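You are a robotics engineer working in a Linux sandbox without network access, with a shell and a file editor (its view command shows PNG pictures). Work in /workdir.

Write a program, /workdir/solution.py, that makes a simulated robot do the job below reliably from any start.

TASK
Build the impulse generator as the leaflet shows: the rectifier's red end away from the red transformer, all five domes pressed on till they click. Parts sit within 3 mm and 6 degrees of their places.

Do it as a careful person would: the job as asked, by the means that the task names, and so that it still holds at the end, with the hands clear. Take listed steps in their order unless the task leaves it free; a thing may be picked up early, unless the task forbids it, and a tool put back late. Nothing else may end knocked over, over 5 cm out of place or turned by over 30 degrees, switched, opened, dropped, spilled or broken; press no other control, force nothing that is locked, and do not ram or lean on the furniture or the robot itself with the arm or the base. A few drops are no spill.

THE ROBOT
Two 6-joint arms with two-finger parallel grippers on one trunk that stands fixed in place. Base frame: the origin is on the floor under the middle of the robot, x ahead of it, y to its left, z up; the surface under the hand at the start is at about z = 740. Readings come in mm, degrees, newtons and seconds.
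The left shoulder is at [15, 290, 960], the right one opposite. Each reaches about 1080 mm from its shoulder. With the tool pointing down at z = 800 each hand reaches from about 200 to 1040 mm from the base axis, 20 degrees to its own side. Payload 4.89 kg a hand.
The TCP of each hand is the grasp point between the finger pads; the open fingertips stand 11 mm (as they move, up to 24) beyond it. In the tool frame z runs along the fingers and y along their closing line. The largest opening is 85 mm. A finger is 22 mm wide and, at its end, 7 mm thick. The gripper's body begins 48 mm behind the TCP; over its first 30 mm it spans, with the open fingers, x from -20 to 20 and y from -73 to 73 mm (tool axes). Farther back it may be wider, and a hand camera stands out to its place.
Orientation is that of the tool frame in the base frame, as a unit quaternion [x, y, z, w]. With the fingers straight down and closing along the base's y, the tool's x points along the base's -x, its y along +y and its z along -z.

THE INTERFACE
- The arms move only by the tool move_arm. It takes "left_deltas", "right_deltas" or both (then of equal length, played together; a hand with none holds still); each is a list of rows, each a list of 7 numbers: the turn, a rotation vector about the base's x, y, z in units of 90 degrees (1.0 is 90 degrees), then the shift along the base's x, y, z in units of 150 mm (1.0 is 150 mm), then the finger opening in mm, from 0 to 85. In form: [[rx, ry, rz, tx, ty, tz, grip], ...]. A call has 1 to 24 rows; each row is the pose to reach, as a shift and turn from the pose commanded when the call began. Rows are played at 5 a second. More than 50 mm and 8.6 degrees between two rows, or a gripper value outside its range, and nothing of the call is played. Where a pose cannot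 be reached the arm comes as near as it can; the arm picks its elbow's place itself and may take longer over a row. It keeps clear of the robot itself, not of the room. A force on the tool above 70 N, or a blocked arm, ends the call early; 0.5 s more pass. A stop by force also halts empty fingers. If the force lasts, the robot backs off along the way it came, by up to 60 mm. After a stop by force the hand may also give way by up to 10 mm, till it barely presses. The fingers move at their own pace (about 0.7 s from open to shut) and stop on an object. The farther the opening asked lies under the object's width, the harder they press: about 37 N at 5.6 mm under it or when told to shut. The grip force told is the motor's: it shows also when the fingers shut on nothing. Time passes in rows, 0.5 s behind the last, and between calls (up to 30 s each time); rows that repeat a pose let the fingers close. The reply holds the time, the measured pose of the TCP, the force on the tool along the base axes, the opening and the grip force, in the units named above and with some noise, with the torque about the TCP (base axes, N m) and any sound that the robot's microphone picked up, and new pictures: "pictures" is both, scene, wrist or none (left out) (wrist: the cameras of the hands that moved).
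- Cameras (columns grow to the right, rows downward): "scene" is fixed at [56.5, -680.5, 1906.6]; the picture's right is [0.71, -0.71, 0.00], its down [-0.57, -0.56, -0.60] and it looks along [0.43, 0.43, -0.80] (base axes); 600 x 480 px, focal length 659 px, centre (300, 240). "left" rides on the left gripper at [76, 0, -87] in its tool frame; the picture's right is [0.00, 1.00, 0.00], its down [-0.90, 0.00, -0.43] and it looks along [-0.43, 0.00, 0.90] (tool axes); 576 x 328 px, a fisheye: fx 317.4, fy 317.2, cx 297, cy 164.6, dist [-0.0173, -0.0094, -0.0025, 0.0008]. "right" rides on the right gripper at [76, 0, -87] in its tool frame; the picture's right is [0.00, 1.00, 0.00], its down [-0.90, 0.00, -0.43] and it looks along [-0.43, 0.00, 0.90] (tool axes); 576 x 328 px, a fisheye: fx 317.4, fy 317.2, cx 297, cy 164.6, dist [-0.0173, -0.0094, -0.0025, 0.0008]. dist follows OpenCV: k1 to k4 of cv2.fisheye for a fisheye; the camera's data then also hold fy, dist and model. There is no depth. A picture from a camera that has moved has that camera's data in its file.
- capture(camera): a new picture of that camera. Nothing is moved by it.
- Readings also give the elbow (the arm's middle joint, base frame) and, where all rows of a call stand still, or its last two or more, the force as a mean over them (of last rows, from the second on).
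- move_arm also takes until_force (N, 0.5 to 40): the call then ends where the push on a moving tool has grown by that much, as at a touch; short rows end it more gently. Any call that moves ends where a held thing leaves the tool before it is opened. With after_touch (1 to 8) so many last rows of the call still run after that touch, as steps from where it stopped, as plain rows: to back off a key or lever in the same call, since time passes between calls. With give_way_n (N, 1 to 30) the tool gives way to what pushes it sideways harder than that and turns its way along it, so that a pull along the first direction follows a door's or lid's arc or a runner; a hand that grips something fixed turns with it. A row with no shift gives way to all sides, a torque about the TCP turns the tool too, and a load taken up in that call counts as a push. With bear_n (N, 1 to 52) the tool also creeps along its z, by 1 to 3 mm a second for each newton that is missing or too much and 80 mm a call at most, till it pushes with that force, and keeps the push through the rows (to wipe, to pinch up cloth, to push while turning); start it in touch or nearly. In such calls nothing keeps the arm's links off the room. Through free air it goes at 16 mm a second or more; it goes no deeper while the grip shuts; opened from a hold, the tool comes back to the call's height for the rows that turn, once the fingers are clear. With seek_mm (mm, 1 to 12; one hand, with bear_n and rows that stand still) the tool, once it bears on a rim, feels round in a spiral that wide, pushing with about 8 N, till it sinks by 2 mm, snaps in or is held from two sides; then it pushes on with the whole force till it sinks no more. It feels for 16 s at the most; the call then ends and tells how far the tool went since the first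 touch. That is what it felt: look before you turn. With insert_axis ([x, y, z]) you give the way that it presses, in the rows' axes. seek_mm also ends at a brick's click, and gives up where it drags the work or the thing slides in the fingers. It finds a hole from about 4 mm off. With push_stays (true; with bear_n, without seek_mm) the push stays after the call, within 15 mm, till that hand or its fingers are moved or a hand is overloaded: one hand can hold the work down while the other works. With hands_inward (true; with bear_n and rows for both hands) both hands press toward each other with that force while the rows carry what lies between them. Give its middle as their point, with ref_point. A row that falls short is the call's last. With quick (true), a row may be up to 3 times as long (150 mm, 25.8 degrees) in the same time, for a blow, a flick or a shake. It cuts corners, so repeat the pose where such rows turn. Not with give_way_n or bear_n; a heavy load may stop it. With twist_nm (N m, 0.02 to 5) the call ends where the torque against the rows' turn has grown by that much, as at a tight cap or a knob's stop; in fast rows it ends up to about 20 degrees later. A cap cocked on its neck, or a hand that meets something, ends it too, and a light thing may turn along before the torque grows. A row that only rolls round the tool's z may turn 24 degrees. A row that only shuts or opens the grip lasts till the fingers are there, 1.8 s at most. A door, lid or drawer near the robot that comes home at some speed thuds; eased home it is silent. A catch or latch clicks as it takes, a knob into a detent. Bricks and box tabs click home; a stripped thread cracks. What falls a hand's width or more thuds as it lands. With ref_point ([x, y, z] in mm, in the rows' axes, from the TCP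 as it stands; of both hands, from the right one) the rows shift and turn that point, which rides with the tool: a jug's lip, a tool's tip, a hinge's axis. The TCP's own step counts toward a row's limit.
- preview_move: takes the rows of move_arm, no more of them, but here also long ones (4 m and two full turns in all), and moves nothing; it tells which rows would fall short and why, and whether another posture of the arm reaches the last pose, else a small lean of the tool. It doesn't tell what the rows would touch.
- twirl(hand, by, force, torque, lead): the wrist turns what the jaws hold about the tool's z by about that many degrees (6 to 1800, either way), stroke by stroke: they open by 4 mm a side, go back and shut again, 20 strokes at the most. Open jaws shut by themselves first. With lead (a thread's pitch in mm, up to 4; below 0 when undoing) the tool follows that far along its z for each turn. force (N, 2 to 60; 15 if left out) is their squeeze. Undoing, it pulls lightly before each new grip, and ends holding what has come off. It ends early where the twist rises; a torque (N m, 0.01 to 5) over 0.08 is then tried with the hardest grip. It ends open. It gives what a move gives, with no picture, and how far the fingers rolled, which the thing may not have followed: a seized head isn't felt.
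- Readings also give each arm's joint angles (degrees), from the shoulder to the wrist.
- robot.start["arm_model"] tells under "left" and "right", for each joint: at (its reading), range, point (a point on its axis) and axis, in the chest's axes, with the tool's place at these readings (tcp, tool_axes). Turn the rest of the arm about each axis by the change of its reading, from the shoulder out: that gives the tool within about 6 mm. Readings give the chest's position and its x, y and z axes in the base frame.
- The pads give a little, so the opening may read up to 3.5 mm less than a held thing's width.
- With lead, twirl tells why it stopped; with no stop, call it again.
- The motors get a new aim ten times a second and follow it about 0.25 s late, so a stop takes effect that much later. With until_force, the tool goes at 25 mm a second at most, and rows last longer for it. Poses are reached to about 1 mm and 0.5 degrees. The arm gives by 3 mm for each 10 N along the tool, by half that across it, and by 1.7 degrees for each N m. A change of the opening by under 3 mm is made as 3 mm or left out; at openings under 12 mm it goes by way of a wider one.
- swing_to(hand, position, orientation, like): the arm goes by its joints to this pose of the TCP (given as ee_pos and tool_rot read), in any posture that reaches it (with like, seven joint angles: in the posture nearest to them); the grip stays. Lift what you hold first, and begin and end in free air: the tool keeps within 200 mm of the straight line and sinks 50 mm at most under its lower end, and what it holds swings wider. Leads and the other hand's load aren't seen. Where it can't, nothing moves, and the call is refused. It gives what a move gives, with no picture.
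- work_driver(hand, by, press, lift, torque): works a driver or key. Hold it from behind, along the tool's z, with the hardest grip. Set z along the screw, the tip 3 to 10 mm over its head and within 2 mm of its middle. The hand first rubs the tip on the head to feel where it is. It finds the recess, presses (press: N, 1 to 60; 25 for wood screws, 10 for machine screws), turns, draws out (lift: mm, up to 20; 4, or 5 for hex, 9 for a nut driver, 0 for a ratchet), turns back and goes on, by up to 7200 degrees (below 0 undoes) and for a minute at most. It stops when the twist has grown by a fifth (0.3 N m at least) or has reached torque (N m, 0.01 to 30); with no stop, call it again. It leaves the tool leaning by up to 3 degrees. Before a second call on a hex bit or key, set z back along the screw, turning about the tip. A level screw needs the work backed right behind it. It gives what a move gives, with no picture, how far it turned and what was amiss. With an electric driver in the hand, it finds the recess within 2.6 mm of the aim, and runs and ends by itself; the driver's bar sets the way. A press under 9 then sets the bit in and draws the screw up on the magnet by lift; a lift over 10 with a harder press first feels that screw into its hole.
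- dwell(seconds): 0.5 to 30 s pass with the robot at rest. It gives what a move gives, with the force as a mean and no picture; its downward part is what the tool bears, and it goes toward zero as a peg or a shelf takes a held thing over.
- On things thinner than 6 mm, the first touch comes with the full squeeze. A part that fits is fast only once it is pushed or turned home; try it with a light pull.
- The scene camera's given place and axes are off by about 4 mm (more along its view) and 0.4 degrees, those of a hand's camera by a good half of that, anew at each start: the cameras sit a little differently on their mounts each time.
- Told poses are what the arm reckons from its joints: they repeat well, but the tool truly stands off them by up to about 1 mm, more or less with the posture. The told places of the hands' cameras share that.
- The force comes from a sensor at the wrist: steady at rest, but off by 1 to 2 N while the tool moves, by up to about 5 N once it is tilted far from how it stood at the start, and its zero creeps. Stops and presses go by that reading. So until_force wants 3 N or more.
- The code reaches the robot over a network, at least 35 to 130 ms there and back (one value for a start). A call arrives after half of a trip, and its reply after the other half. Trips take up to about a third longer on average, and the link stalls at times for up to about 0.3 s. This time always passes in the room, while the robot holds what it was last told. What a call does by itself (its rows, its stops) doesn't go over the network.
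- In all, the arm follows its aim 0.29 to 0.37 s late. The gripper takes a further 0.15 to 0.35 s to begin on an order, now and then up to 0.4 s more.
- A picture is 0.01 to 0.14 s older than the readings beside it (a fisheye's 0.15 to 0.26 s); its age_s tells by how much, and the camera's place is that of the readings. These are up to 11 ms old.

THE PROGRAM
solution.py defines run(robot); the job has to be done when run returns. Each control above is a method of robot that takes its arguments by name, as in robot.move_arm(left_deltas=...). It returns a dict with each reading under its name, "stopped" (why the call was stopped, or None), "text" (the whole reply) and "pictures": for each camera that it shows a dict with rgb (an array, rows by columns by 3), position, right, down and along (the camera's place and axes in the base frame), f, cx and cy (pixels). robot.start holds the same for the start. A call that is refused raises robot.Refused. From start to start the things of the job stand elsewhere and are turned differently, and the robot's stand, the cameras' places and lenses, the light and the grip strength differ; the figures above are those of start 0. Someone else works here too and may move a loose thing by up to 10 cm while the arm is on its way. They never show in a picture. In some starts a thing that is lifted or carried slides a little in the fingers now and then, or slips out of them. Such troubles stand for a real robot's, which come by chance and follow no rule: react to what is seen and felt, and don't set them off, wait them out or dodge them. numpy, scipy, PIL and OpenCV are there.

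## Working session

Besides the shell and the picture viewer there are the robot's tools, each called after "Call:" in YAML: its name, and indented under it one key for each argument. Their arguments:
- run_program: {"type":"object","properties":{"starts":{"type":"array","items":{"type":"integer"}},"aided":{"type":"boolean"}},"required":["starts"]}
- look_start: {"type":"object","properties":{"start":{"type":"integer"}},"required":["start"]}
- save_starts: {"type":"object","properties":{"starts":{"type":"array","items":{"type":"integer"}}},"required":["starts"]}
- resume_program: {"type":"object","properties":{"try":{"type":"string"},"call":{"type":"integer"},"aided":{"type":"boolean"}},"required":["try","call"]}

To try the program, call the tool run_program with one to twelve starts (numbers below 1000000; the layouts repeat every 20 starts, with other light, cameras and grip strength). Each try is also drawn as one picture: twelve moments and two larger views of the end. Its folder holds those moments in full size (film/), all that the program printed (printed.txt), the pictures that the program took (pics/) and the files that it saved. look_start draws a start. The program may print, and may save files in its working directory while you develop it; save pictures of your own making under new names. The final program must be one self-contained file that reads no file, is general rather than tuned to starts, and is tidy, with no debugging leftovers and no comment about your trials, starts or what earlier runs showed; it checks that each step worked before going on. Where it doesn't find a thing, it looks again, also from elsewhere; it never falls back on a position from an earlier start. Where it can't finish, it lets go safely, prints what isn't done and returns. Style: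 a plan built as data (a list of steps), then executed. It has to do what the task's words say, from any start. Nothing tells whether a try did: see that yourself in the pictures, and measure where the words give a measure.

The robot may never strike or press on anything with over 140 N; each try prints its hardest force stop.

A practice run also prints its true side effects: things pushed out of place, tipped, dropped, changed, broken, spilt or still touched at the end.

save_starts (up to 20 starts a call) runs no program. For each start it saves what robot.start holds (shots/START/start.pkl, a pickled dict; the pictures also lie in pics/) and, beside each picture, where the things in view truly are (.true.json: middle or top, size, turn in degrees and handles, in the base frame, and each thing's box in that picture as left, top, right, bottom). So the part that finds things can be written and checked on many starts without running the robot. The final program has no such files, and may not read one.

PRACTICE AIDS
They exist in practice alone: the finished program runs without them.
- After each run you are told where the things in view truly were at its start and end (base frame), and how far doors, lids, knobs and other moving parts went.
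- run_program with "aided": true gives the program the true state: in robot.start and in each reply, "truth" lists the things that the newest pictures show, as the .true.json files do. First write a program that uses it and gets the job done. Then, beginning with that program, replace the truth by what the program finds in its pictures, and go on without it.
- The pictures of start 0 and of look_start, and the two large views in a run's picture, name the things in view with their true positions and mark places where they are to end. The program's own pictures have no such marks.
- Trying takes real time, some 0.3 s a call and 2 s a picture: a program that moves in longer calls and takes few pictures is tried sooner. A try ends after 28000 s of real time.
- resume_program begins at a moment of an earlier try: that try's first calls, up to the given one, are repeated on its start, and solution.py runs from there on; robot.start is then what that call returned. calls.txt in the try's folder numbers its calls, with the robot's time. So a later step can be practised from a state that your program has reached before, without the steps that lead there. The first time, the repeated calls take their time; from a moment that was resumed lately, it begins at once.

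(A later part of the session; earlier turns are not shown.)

View /workdir/pics/m.png

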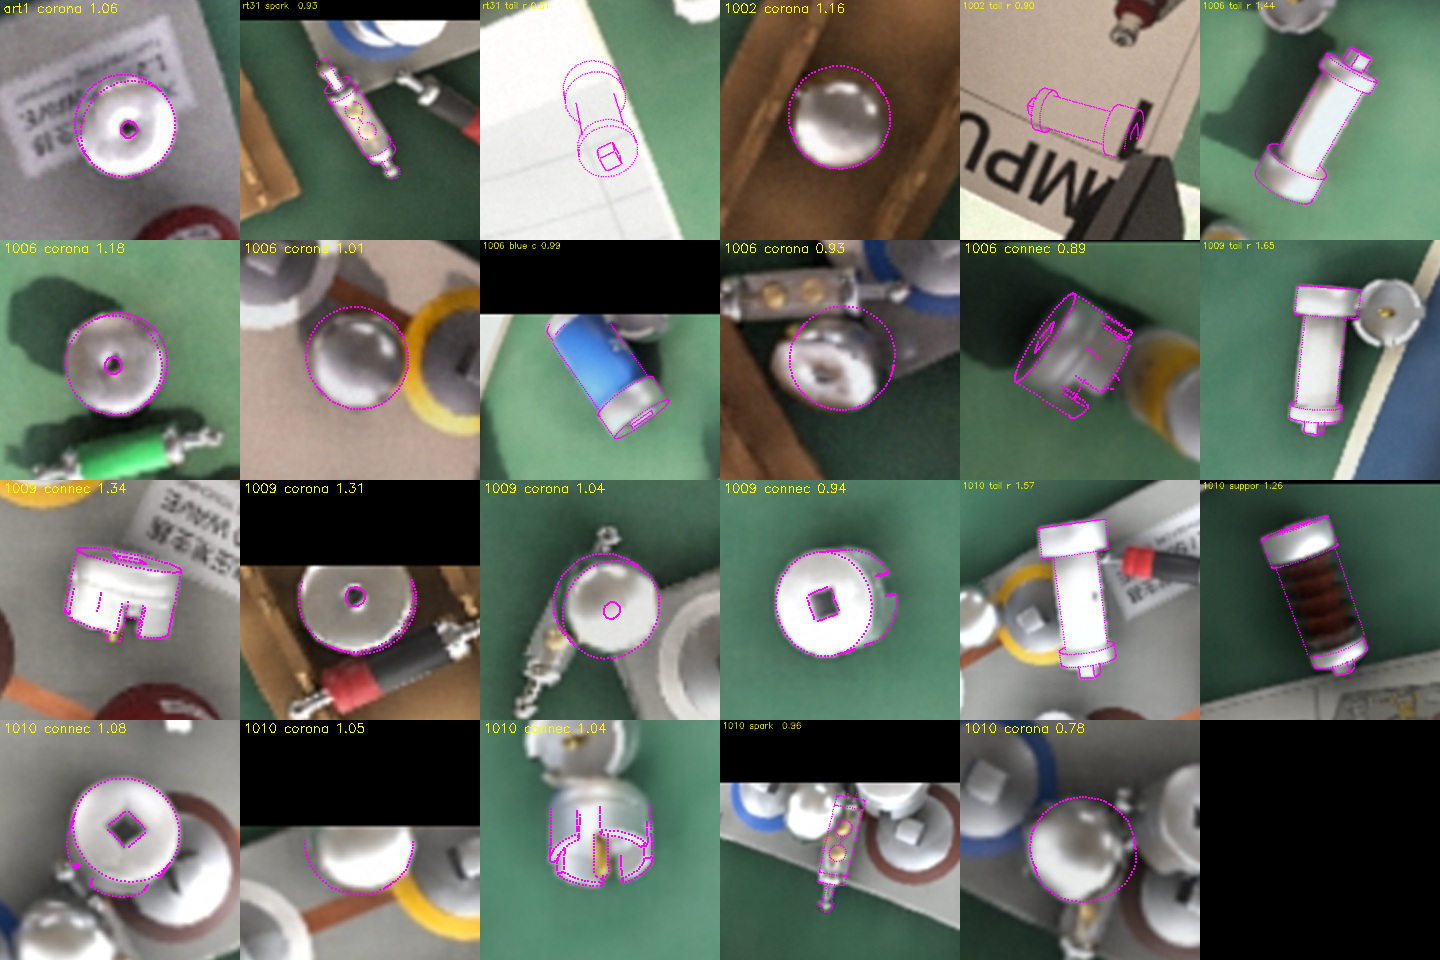

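```bash
cd /workdir && wc -l src/*.py dev/*.py dev/*.sh && cat src/00_base.py src/10_picture.py src/20_shapes.py
```

```text
   131 src/00_base.py
   115 src/10_picture.py
   304 src/20_shapes.py
   129 src/30_fit.py
   316 src/40_find.py
   121 src/50_hand.py
   161 src/60_plan.py
    95 src/70_bench.py
   428 src/80_job.py
    15 dev/c1.py
    32 dev/cam.py
    34 dev/collect.py
    34 dev/common.py
   131 dev/debug.py
    11 dev/e1.py
    38 dev/e2.py
    40 dev/e3.py
     2 dev/fs.py
    16 dev/m1.py
    46 dev/m2.py
    46 dev/m3.py
    36 dev/m4.py
    49 dev/meas.py
     9 dev/mont.py
    11 dev/ov.py
     6 dev/pv.py
    19 dev/rl.py
  1800 dev/sol.py
    18 dev/t_close.py
    21 dev/t_fall.py
    10 dev/t_find.py
    11 dev/t_hold.py
    37 dev/t_plan.py
    10 dev/t_plate.py
    18 dev/t_spark.py
    30 dev/t_stats.py
    13 dev/t_stick.py
    27 dev/t_stick2.py
    17 dev/t_yaw.py
     4 dev/v1.py
    14 dev/v10.py
     9 dev/v11.py
    10 dev/v12.py
    13 dev/v13.py
     8 dev/v14.py
    11 dev/v15.py
     6 dev/v2.py
    11 dev/v3.py
    11 dev/v4.py
    12 dev/v5.py
    17 dev/v6.py
     8 dev/v7.py
    10 dev/v8.py
     6 dev/v9.py
    42 dev/xlib.py
    13 dev/ev.sh
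     3 dev/mk.sh
     4 dev/par.sh
     1 dev/tf.sh
  4600 total
"""Build the impulse generator: columns, cups, sticks and domes, in the leaflet's order.

Lengths are in mm, angles in degrees, forces in N. A pose is a 4 x 4 matrix.
"""
import itertools
import math
from collections import Counter
from dataclasses import dataclass
from functools import cached_property

import cv2
import numpy as np
from scipy.spatial import cKDTree
from scipy.spatial.transform import Rotation

# ------------------------------------------------------------------ geometry

X, Y, Z = np.eye(3)


def shift(vector):
    pose = np.eye(4)
    pose[:3, 3] = vector
    return pose


def turn(vector):
    """The pose turned by this rotation vector."""
    pose = np.eye(4)
    pose[:3, :3] = cv2.Rodrigues(np.radians(np.asarray(vector, float)))[0]
    return pose


def turned_about(place, yaw):
    """The motion that turns about the upright line through this place."""
    return shift(place) @ turn(Z * yaw) @ shift(-place)


def rotation_vector(pose):
    return Rotation.from_matrix(pose[:3, :3]).as_rotvec(degrees=True)


def nudge(six):
    """The pose for three shifts and three turns."""
    return shift(six[:3]) @ turn(six[3:6])


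def inverse(pose):
    return np.linalg.inv(pose)


def angle_between(first, second):
    return length(rotation_vector(first @ inverse(second)))


def apply(pose, points):
    return np.asarray(points) @ pose[:3, :3].T + pose[:3, 3]


def place_of(pose):
    return pose[:3, 3]


def at_height(pose, height):
    return shift(Z * (height - pose[2, 3])) @ pose


def heading(vector):
    return math.degrees(math.atan2(vector[1], vector[0]))


def length(vectors):
    return np.linalg.norm(vectors, axis=-1)


def unit(vectors):
    return vectors / (length(vectors)[..., None] + 1e-12)


def wrap(angle, period=360):
    return (angle + period / 2) % period - period / 2


def swing(start, end):
    """The rotation vector of the least turn from one unit vector to another."""
    axis = np.cross(start, end)
    axis = axis if axis.any() else 1e-9 * X
    return unit(axis) * math.degrees(math.atan2(length(axis), start @ end))


def tool_pose(place, yaw=0.0, lean=0.0, roll=0.0):
    """Fingers down, turned by yaw; lean swings them away from the camera, roll sideways."""
    return shift(place) @ turn(Z * yaw) @ turn(Y * (180 - lean)) @ turn(X * roll)


def yaw_and_swing(tool):
    """Splits a tool's orientation into a yaw and a swing away from straight down."""
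    off = swing(-Z, tool[:3, 2])
    return heading(-(turn(-off) @ tool)[:3, 0]), off


def between(start, end, share):
    """A tool pose on the way between two; the yaw never goes round the back."""
    (yaw0, off0), (yaw1, off1) = yaw_and_swing(start), yaw_and_swing(end)
    place = place_of(start) + share * (place_of(end) - place_of(start))
    off = off0 + share * (off1 - off0)
    return shift(place) @ turn(off) @ tool_pose((0, 0, 0), yaw0 + share * (yaw1 - yaw0))


def fingertip(opening):
    """How far the fingertips stand beyond the TCP."""
    return float(np.interp(opening, (18, 30, 42, 60, 85), (24, 23.3, 22.1, 18.8, 10.6)))


def finger_boxes(opening, closed=None):
    """The fingers and their links as boxes (low corner, high corner) in the tool frame.

    With closed, the boxes hold all that the fingers sweep between the two openings.
    """
    closed = opening if closed is None else closed
    inner, outer, tip = closed / 2, opening / 2, fingertip(closed)
    one_side = [((-11, inner, tip - 32), (11, outer + 7.5, tip)),
                ((-14, inner, tip - 44), (14, outer + 18, tip - 32)),
                ((-20, inner, -50), (20, outer + 32, tip - 44)),
                ((-20, 0, -95), (20, max(62, outer + 32), -43))]
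    boxes = np.array(one_side, float)
    mirrored = boxes.copy()
    mirrored[:, :, 1] = -boxes[:, ::-1, 1]
    return np.concatenate([boxes, mirrored])



# ------------------------------------------------------------------ pictures

TABLE_TINT = np.exp([-0.40, 0.0, -0.18])    # the table's red, green and blue in white light
PAINTS = {                                  # ranges of hue, saturation and value
    'table': ((125, 175), (0.19, 0.55), (12, 300)),
    'grey': ((0, 360), (-1, 0.17), (45, 300)),
    'black': ((0, 360), (-1, 0.2), (-9, 105)),
    'yellow': ((35, 64), (0.45, 2), (45, 300)),
    'brass': ((30, 62), (0.19, 0.68), (45, 300)),
    'pale brass': ((22, 64), (0.12, 0.6), (60, 300)),
    'glass': ((0, 360), (-1, 0.24), (55, 300)),
    'blue': ((195, 240), (0.35, 2), (25, 300)),
    'red': ((-20, 9), (0.4, 2), (35, 300)),
    'brown': ((-25, 20), (0.13, 0.75), (15, 190)),
    'orange': ((10, 27), (0.45, 2), (60, 300)),
    'green': ((120, 143), (0.38, 2), (35, 300)),
    'wood': ((20, 42), (0.33, 0.75), (35, 300)),
}


class Camera:
    """What is learnt about a hand's camera: its mount's error and its colour cast."""

    def __init__(self):
        self.mount = np.zeros(6)
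        self.gains = np.ones(3, np.float32)

    def balance(self, pictures):
        pixels = np.concatenate([p.smooth[::3, ::3].reshape(-1, 3) for p in pictures]) + 4
        tint = pixels / pixels[:, 1:2]
        table = ((tint[:, 0] > 0.55) & (tint[:, 0] < 0.83) & (tint[:, 2] > 0.68)
                 & (tint[:, 2] < 0.95) & (pixels[:, 1] > 40) & (pixels[:, 1] < 170))
        if table.any():
            self.gains = (TABLE_TINT / np.median(tint[table], axis=0)).astype(np.float32)


class Picture:
    """A fisheye picture from a hand, with the tool's pose and opening at that time."""

    def __init__(self, data, camera, tool, opening):
        self.data, self.camera, self.tool, self.opening = data, camera, tool, opening
        self.paints = {}
        self.smooth = cv2.GaussianBlur(data['rgb'].astype(np.float32), (0, 0), 0.7)
        left, _, right = np.linalg.svd(np.array([data['right'], data['down'], data['along']]).T)
        self.told = shift(data['position'])
        self.told[:3, :3] = left @ right

    @property
    def pose(self):
        return self.told @ nudge(self.camera.mount)

    def project(self, points):
        data = self.data
        x, y, z = np.moveaxis(apply(inverse(self.pose), points), -1, 0)
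        radius = np.hypot(x, y) + 1e-9
        angle = np.arctan2(radius, z)
        scale = angle * np.polyval([*data['dist'][::-1], 1], angle * angle) / radius
        return np.stack([data['cx'] + data['f'] * scale * x,
                         data['cy'] + data['fy'] * scale * y], -1)

    def shows(self, points, pixels=None):
        """Which points lie inside the picture and not behind the fingers."""
        pixels = self.project(points) if pixels is None else pixels
        inside = ((pixels > 4) & (pixels < np.array(self.smooth.shape[1::-1]) - 5)).all(-1)
        to_tool = inverse(self.tool)
        eye = apply(to_tool, place_of(self.pose))
        rays = apply(to_tool, points[inside]) - eye + 1e-9
        free = np.ones(len(rays), bool)
        for low, high in finger_boxes(self.opening):
            first, second = (low - 0.7 - eye) / rays, (high + 0.7 - eye) / rays
            enter, leave = np.minimum(first, second).max(1), np.maximum(first, second).min(1)
            free &= (enter > leave) | (enter > 1)
        inside[inside] = free
        return inside

    def colours(self, pixels):
        return sample(self.smooth, pixels) * self.camera.gains

    @cached_property
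    def grain(self):
        """At each pixel, the edge's direction (its angle doubled), whatever its contrast."""
        dx, dy = (cv2.Sobel(self.smooth, -1, k, 1 - k, scale=1 / 8) for k in (1, 0))
        xx, xy, yy = (dx * dx).sum(2), (dx * dy).sum(2), (dy * dy).sum(2)
        return np.dstack([xx - yy, 2 * xy]) / (xx + yy + 6.0 ** 2)[..., None]

    def covered(self, things):
        """Which pixels these things take up."""
        mask = np.zeros(self.smooth.shape[:2], np.uint8)
        for thing in things:
            cv2.fillConvexPoly(mask, cv2.convexHull(np.int32(self.project(thing.hull))), 1)
        return mask > 0

    def paint(self, name):
        """For each pixel, how well it fits this paint (0 to 255); 'edges' counts as one."""
        if name == 'edges':
            return (255 * length(self.grain)).astype(np.uint8)
        if name not in self.paints:
            hue, saturation, value = cv2.split(
                cv2.cvtColor(self.smooth * self.camera.gains + 4, cv2.COLOR_RGB2HSV))
            (hue_from, hue_to), (pale, deep), (dark, bright) = PAINTS[name]
            middle, half = (hue_from + hue_to) / 2, (hue_to - hue_from) / 2
            inside = [(half - np.abs(wrap(hue - middle))) / 6 if half < 180 else 1 + 0 * hue,
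                      (saturation - pale) / 0.07, (deep - saturation) / 0.07,
                      (value - dark) / 16, (bright - value) / 16]
            self.paints[name] = (255 * np.clip(np.min(inside, axis=0) + 0.5, 0, 1)).astype(np.uint8)
        return self.paints[name]


def sample(image, pixels):
    """The image's values at these places, between its pixels too."""
    grid = pixels.reshape(-1, pixels.shape[-2], 2).astype(np.float32)
    values = cv2.remap(image, grid, None, cv2.INTER_LINEAR, borderMode=cv2.BORDER_REPLICATE)
    return values.reshape(pixels.shape[:-1] + image.shape[2:])

# ------------------------------------------------------------------ the kit

def ring(radius, height, spacing=1.6):
    """Points on a circle about the z axis, each with its direction, as rows of six."""
    count = 4 * math.ceil(math.pi * radius / spacing / 2)
    angles = (np.arange(count) + 0.5) * 2 * math.pi / count
    cos, sin = np.cos(angles), np.sin(angles)
    return np.column_stack([radius * cos, radius * sin, height + 0 * cos, -sin, cos, 0 * cos])


def line(start, end, spacing=1.6, margin=0.0):
    start, end = np.array(start, float), np.array(end, float)
    way, span = unit(end - start), length(end - start) - 2 * margin
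    count = math.ceil(span / spacing)
    steps = margin + (np.arange(count) + 0.5) * span / count
    return np.column_stack([start + steps[:, None] * way, np.tile(way, (count, 1))])


def frame_of(half_x, half_y, height, spacing):
    corners = [(half_x * a, half_y * b, height) for a, b in ((1, 1), (-1, 1), (-1, -1), (1, -1))]
    return np.vstack([line(corners[k - 1], corners[k], spacing, 4) for k in range(4)])


def block(low, high, spacing):
    """Points that fill a box, its faces included."""
    steps = [np.linspace(a, b, math.ceil((b - a) / spacing) + 1) for a, b in zip(low, high)]
    return np.array(list(itertools.product(*steps)))


def moved(curve, pose):
    return np.column_stack([apply(pose, curve[:, :3]), curve[:, 3:] @ pose[:3, :3].T])


def fourfold(*curves):
    return np.vstack([moved(curve, turn(Z * 90 * k)) for curve in curves for k in range(4)])


def square_hole(half):
    return fourfold(line((half, -half, 0), (half, half, 0), 1.0, 0.7))


def arc(radius, middle, half_height, angles, paint):
    return [(radius * math.cos(math.radians(a)), middle + half_height * math.sin(math.radians(a)),
             paint) for a in angles]


class Shape:
    """A turned part. Its outline runs from the foot's middle to the top's as (r, z, paint).

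    It may have a square stud (half width, foot, top), four slots (half width, floor, rim,
    inner radius), another shape that shows through it, and curves on its sole.
    """

    def __init__(self, outline, creases, square=None, slots=None, inside=None, sole=()):
        self.outline = np.array([point[:2] for point in outline], float)
        self.square, self.slots, self.inside, self.sole = square, slots, inside, sole
        self.radius = self.outline[:, 0].max()
        self.foot, self.top = self.outline[:, 1].min(), self.outline[:, 1].max()
        curves = [np.zeros((0, 6))] + [ring(*crease) for crease in creases]
        if square:
            half, foot, self.top = square
            curves.append(fourfold(line((half, -half, self.top), (half, half, self.top), 0.6, 0.7),
                                   line((half, -half, foot), (half, half, foot), 0.6, 0.7),
                                   line((half, half, foot), (half, half, self.top), 0.6, 0.7)))
        if slots:
            half, floor, rim, inner = slots
            near, far = (math.sqrt(r * r - half * half) for r in (inner, self.radius))
            curves = [curve[~self.in_slot(curve[:, :3], 0.5)] for curve in curves]
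            for side in (-half, half):
                curves.append(fourfold(line((near, side, rim), (far, side, rim), 0.4, 0.5),
                                       line((near, side, floor), (near, side, rim), 1.2, 1),
                                       line((far, side, floor), (far, side, rim), 1.2, 1)))
        self.creases = np.vstack(curves)
        self.middle = Z * (self.foot + self.top) / 2
        section = np.zeros((int(4 * (self.top - self.foot)) + 9, int(4 * self.radius) + 9), np.uint8)
        cv2.fillPoly(section, [np.rint(4 * (self.outline - (0, self.foot - 1))).astype(int)], 1)
        self.section = cv2.erode(section, np.ones((5, 5), np.uint8))
        pieces = [(line((*start[:2], 0), (*end[:2], 0)), end[2])
                  for start, end in zip(outline, outline[1:])]
        self.rims = np.vstack([piece[:, [0, 1, 4, 3]] * (1, 1, 1, -1) for piece, _ in pieces])
        self.rim_paints = [paint for piece, paint in pieces for _ in piece]
        self.paints = sorted({*self.rim_paints, *(inside.paints if inside else ())} - {''})

    def in_slot(self, points, margin=0.0):
        half, floor, _, inner = self.slots
        across = np.abs(points[..., :2])
        return ((across.min(-1) < half + margin) & (across.max(-1) > inner / 2)
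                & (points[..., 2] > floor - margin))

    def contains(self, points):
        rows = np.clip(np.rint(4 * (points[..., 2] - self.foot + 1)), 0, len(self.section) - 1)
        columns = np.minimum(np.rint(4 * length(points[..., :2])), self.section.shape[1] - 1)
        solid = self.section[rows.astype(int), columns.astype(int)] > 0
        if self.slots:
            solid &= ~self.in_slot(points, 0.4)
        if self.square:
            half, foot, top = self.square
            solid |= ((np.abs(points[..., :2]).max(-1) < half - 0.3)
                      & (points[..., 2] > foot - 1) & (points[..., 2] < top - 0.3))
        return solid

    def unhidden(self, points, eye):
        """Which of the shape's own points the eye sees."""
        steps = np.geomspace(1, 90, 36)[:, None, None]
        return ~self.contains(points + steps * unit(eye - points)).any(0)

    def hides(self, points, eye):
        """Which points lie behind the cylinder round the shape."""
        rays = eye - points + 1e-6
        ends = (np.array([[self.foot], [self.outline[:, 1].max()]]) - points[:, 2]) / rays[:, 2]
        enter, leave = np.maximum(ends.min(0), 0), np.minimum(ends.max(0), 1)
        share = np.clip(-(points * rays)[:, :2].sum(1) / length(rays[:, :2]) ** 2, enter, leave)
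        return (enter < leave) & (length((points + share[:, None] * rays)[:, :2]) < self.radius + 1)

    def edges(self, eye):
        """The creases and the contour as seen from the eye, all in the part's own frame."""
        r, z, out, up = self.rims[self.rims[:, 2] > 0.1].T
        cos = (r - up * (eye[2] - z) / out) / (length(eye[:2]) + 1e-6)
        r, z, out, up, cos = (v[np.abs(cos) < 1] for v in (r, z, out, up, cos))
        curves = [self.creases, *(self.sole if unit(eye)[2] < 0.3 else ())]
        for sign in (-1, 1):
            angle = math.atan2(eye[1], eye[0]) + sign * np.arccos(cos)
            points = np.column_stack([r * np.cos(angle), r * np.sin(angle), z])
            normals = np.column_stack([out * np.cos(angle), out * np.sin(angle), up])
            contour = np.column_stack([points, unit(np.cross(normals, eye - points))])
            curves.append(contour[~self.in_slot(points)] if self.slots else contour)
        curves = np.vstack(curves)
        curves = curves[self.unhidden(curves[:, :3], eye)]
        return np.vstack([curves, self.inside.edges(eye)]) if self.inside else curves

    @cached_property
    def skin(self):
        """Points on the surface, their normals and their paints."""
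        points, normals, paints = [], [], []
        for (r, z, out, up), paint in zip(self.rims[::2], self.rim_paints[::2]):
            around = ring(max(r, 0.1), z, 3.5)[:, :3]
            if self.slots:
                around = around[~self.in_slot(around)]
            points.append(around)
            normals.append(out * unit(around * (1, 1, 0)) + up * Z)
            paints += [paint] * len(around)
        return np.vstack(points), np.vstack(normals), np.array(paints)

    @cached_property
    def hull(self):
        return np.vstack([self.skin[0], self.creases[::2, :3]])

    def patches(self, eye):
        """The painted surface points that face the eye, and their paints."""
        points, normals, paints = self.skin
        facing = ((normals * unit(eye - points)).sum(1) > 0.45) & (paints != '')
        facing[facing] = self.unhidden(points[facing], eye)
        both = [(points[facing], paints[facing])] + ([self.inside.patches(eye)] if self.inside else [])
        return tuple(np.concatenate(lists) for lists in zip(*both))


class DomeShape(Shape):
    """A smooth cap on a short cylinder: its contour is that of an ellipsoid."""

    def __init__(self, radius=21, skirt=9, top=24):
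        self.axes, self.centre = np.array([radius, radius, top - skirt], float), skirt * Z
        super().__init__([(0, 0, ''), (radius, 0, 'grey'), (radius, skirt, '')]
                         + arc(radius, skirt, top - skirt, (15, 30), '')
                         + arc(radius, skirt, top - skirt, (45, 60, 75, 90), 'grey'),
                         [(radius, 0)], sole=[ring(3.6, 0, 0.8)])

    def edges(self, eye):
        toward = (eye - self.centre) / self.axes
        near = 1 / length(toward)
        contour = moved(ring(math.sqrt(1 - near * near), near, 0.06), turn(swing(Z, unit(toward))))
        contour = contour * np.tile(self.axes, 2) + np.r_[self.centre, 0, 0, 0]
        contour[:, 3:] = unit(contour[:, 3:])
        rest = super().edges(eye)
        contour = contour[contour[:, 2] > self.centre[2]]
        return np.vstack([contour[self.unhidden(contour[:, :3], eye)],
                          rest[rest[:, 2] < self.centre[2]]])


class Board:
    """A flat-sided thing: a rim that shows on the sides away from the eye, marks and a hull."""

    def __init__(self, rim, marks, hull):
        self.rim, self.marks, self.hull = rim, np.vstack([np.zeros((0, 6)), *marks]), hull

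    def edges(self, eye):
        outward = np.cross(self.rim[:, 3:], Z)
        return np.vstack([self.marks, self.rim[((eye - self.rim[:, :3]) * outward).sum(1) < 0]])

    def hides(self, points, eye):
        return np.zeros(len(points), bool)


def column_shape(paint, radius):
    outline = [(0, 0, ''), (20, 0, 'grey'), (20, 18, ''), (radius, 18, ''), (radius, 76, paint),
               (17, 76, ''), (17.1, 84, ''), (0, 84, 'grey')]
    return Shape(outline, [(20, 0), (20.2, 18), (17, 76), (17.1, 84)], square=(4.9, 84, 94),
                 sole=[square_hole(7.5)])


def stick_shape(*bands, inside=None):
    """A stick along z; the bands give the paint up to each height of its barrel."""
    ball = arc(4.25, 41.4, 4.25, range(-50, 91, 20), 'grey')
    tail = [(r, -z, paint) for r, z, paint in ball[::-1]]
    barrel = [(9, z, paint) for z, paint in bands]
    outline = tail + [(2.6, -27.1, ''), (8.4, -27.1, '')] + barrel + [(2.6, 27.1, '')] + ball
    return Shape(outline, [(8.4, -27.1)] + [(9, z) for z, _ in bands], inside=inside)


# The plate's frame lies in the middle of its top face.
PLATE_HALF, PLATE_THICK = (95, 150), 14
POSTS = {'red': (50, 105), 'brown': (50, 0), 'blue': (50, -105),
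         'white': (-55, -105), 'yellow': (-55, 0)}
TRACKS = [('red', 'brown'), ('brown', 'blue'), ('blue', 'white'), ('white', 'yellow')]


def post(colour, height=0.0):
    return np.array([*POSTS[colour], height], float)


def plate_shape():
    marks = [moved(ring(33, 0.3, 2.5), shift(post(colour))) for colour in list(POSTS)[1:]]
    for first, second in TRACKS:
        side = 4.5 * np.cross(Z, unit(post(second) - post(first)))
        marks += [line(post(first, 0.2) + sign * side, post(second, 0.2) + sign * side, 2.5, 36)
                  for sign in (-1, 1)]
    x, y = PLATE_HALF
    return Board(frame_of(x, y, 0, 6), marks, block((-x, -y, 0), (x, y, 0), 4))


def rack_shape():
    rails = [block((-95, side - 3.5, 12), (95, side + 3.5, 28), 4) for side in (-35, 35)]
    return Board(frame_of(95, 55, 8, 4), [], np.vstack([block((-95, -55, 8), (95, 55, 8), 4), *rails]))


def leaflet_shape(half=210, run=143, rise=265):
    """A tent; its frame lies in the middle of the front foot. The hull has a margin."""
    corners = [(0, -half, 0), (0, half, 0), (run, half, rise), (run, -half, rise)]
    shares = np.linspace(0, 1, 34)
    face = [block((run * s - 10, -half - 30, rise * s), (run * s - 10, half + 30, rise * s), 9)
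            for s in shares]
    sides = [block((run * s, y, rise * s), (run * (2 - s), y, rise * s), 9)
             for s in shares for y in (-half - 30, half + 30)]
    return Board(np.zeros((0, 6)), [line(corners[k - 1], corners[k], 5, 4) for k in range(4)],
                 np.vstack(face + sides))


SPARK_BALLS = Shape([point for middle in (-8, 8)
                     for point in arc(5.3, middle, 5.3, range(-90, 91, 30), 'pale brass')], [])
SHAPES = {
    'plate': plate_shape(),
    'rack': rack_shape(),
    'leaflet': leaflet_shape(),
    'socket': Shape([(0, 0, ''), (24, 0, ''), (24, 6, ''), (0, 6, 'grey')],
                    [(33, 0.3), (24, 6)], square=(6.7, 6, 20.5)),
    'transformer': Shape([(0, 0, ''), (32, 0, ''), (32, 4, ''), (30, 4, ''), (30, 42, 'red'),
                          (25, 48, 'red'), (15, 48, 'red'), (15, 82, ''), (17, 82, ''),
                          (17.1, 90, ''), (0, 90, 'grey')],
                         [(17, 82), (17.1, 90)], square=(4.9, 90, 100)),
    'support insulator': column_shape('brown', 18),
    'blue capacitor': column_shape('blue', 18),
    'tail resistor': column_shape('grey', 13),
    'yellow capacitor': column_shape('yellow', 18),
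    'connecting cup': Shape([(0, 0, ''), (21, 0, 'grey'), (21.1, 26, ''), (17.8, 26, 'grey'),
                             (17.8, 13, ''), (2.9, 13, 'grey'), (2.9, 32.5, 'brass'),
                             (1.8, 34, 'brass'), (0, 34, 'brass')],
                            [(21.2, 26), (17.8, 26)], slots=(4.6, 13, 26, 17.8),
                            sole=[ring(21, 0), square_hole(5.7)]),
    'rectifier stick': stick_shape((-21, 'grey'), (10, 'black'), (27.3, 'red')),
    'green resistor': stick_shape((-21, 'grey'), (21, 'green'), (27.1, 'grey')),
    'spark gap tube': stick_shape((-21, 'grey'), (21, 'glass'), (27.1, 'grey'), inside=SPARK_BALLS),
    'orange resistor': stick_shape((-21, 'grey'), (21, 'orange'), (27.1, 'grey')),
    'corona dome': DomeShape(),
}
COLUMNS = ('yellow capacitor', 'blue capacitor', 'support insulator', 'tail resistor')
STICKS = ('rectifier stick', 'green resistor', 'orange resistor', 'spark gap tube')
CUP, DOME = 'connecting cup', 'corona dome'


@dataclass(eq=False)
class Thing:
    name: str
    pose: np.ndarray

    @property
    def shape(self):
        return SHAPES[self.name]

    @property
    def middle(self):
        return apply(self.pose, self.shape.middle)

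    @property
    def hull(self):
        return apply(self.pose, self.shape.hull)

    @property
    def fallen(self):
        return self.name not in STICKS and self.pose[2, 2] < 0.9999

    def hides(self, points, eye):
        to_own = inverse(self.pose)
        return self.shape.hides(apply(to_own, points), apply(to_own, eye))
```

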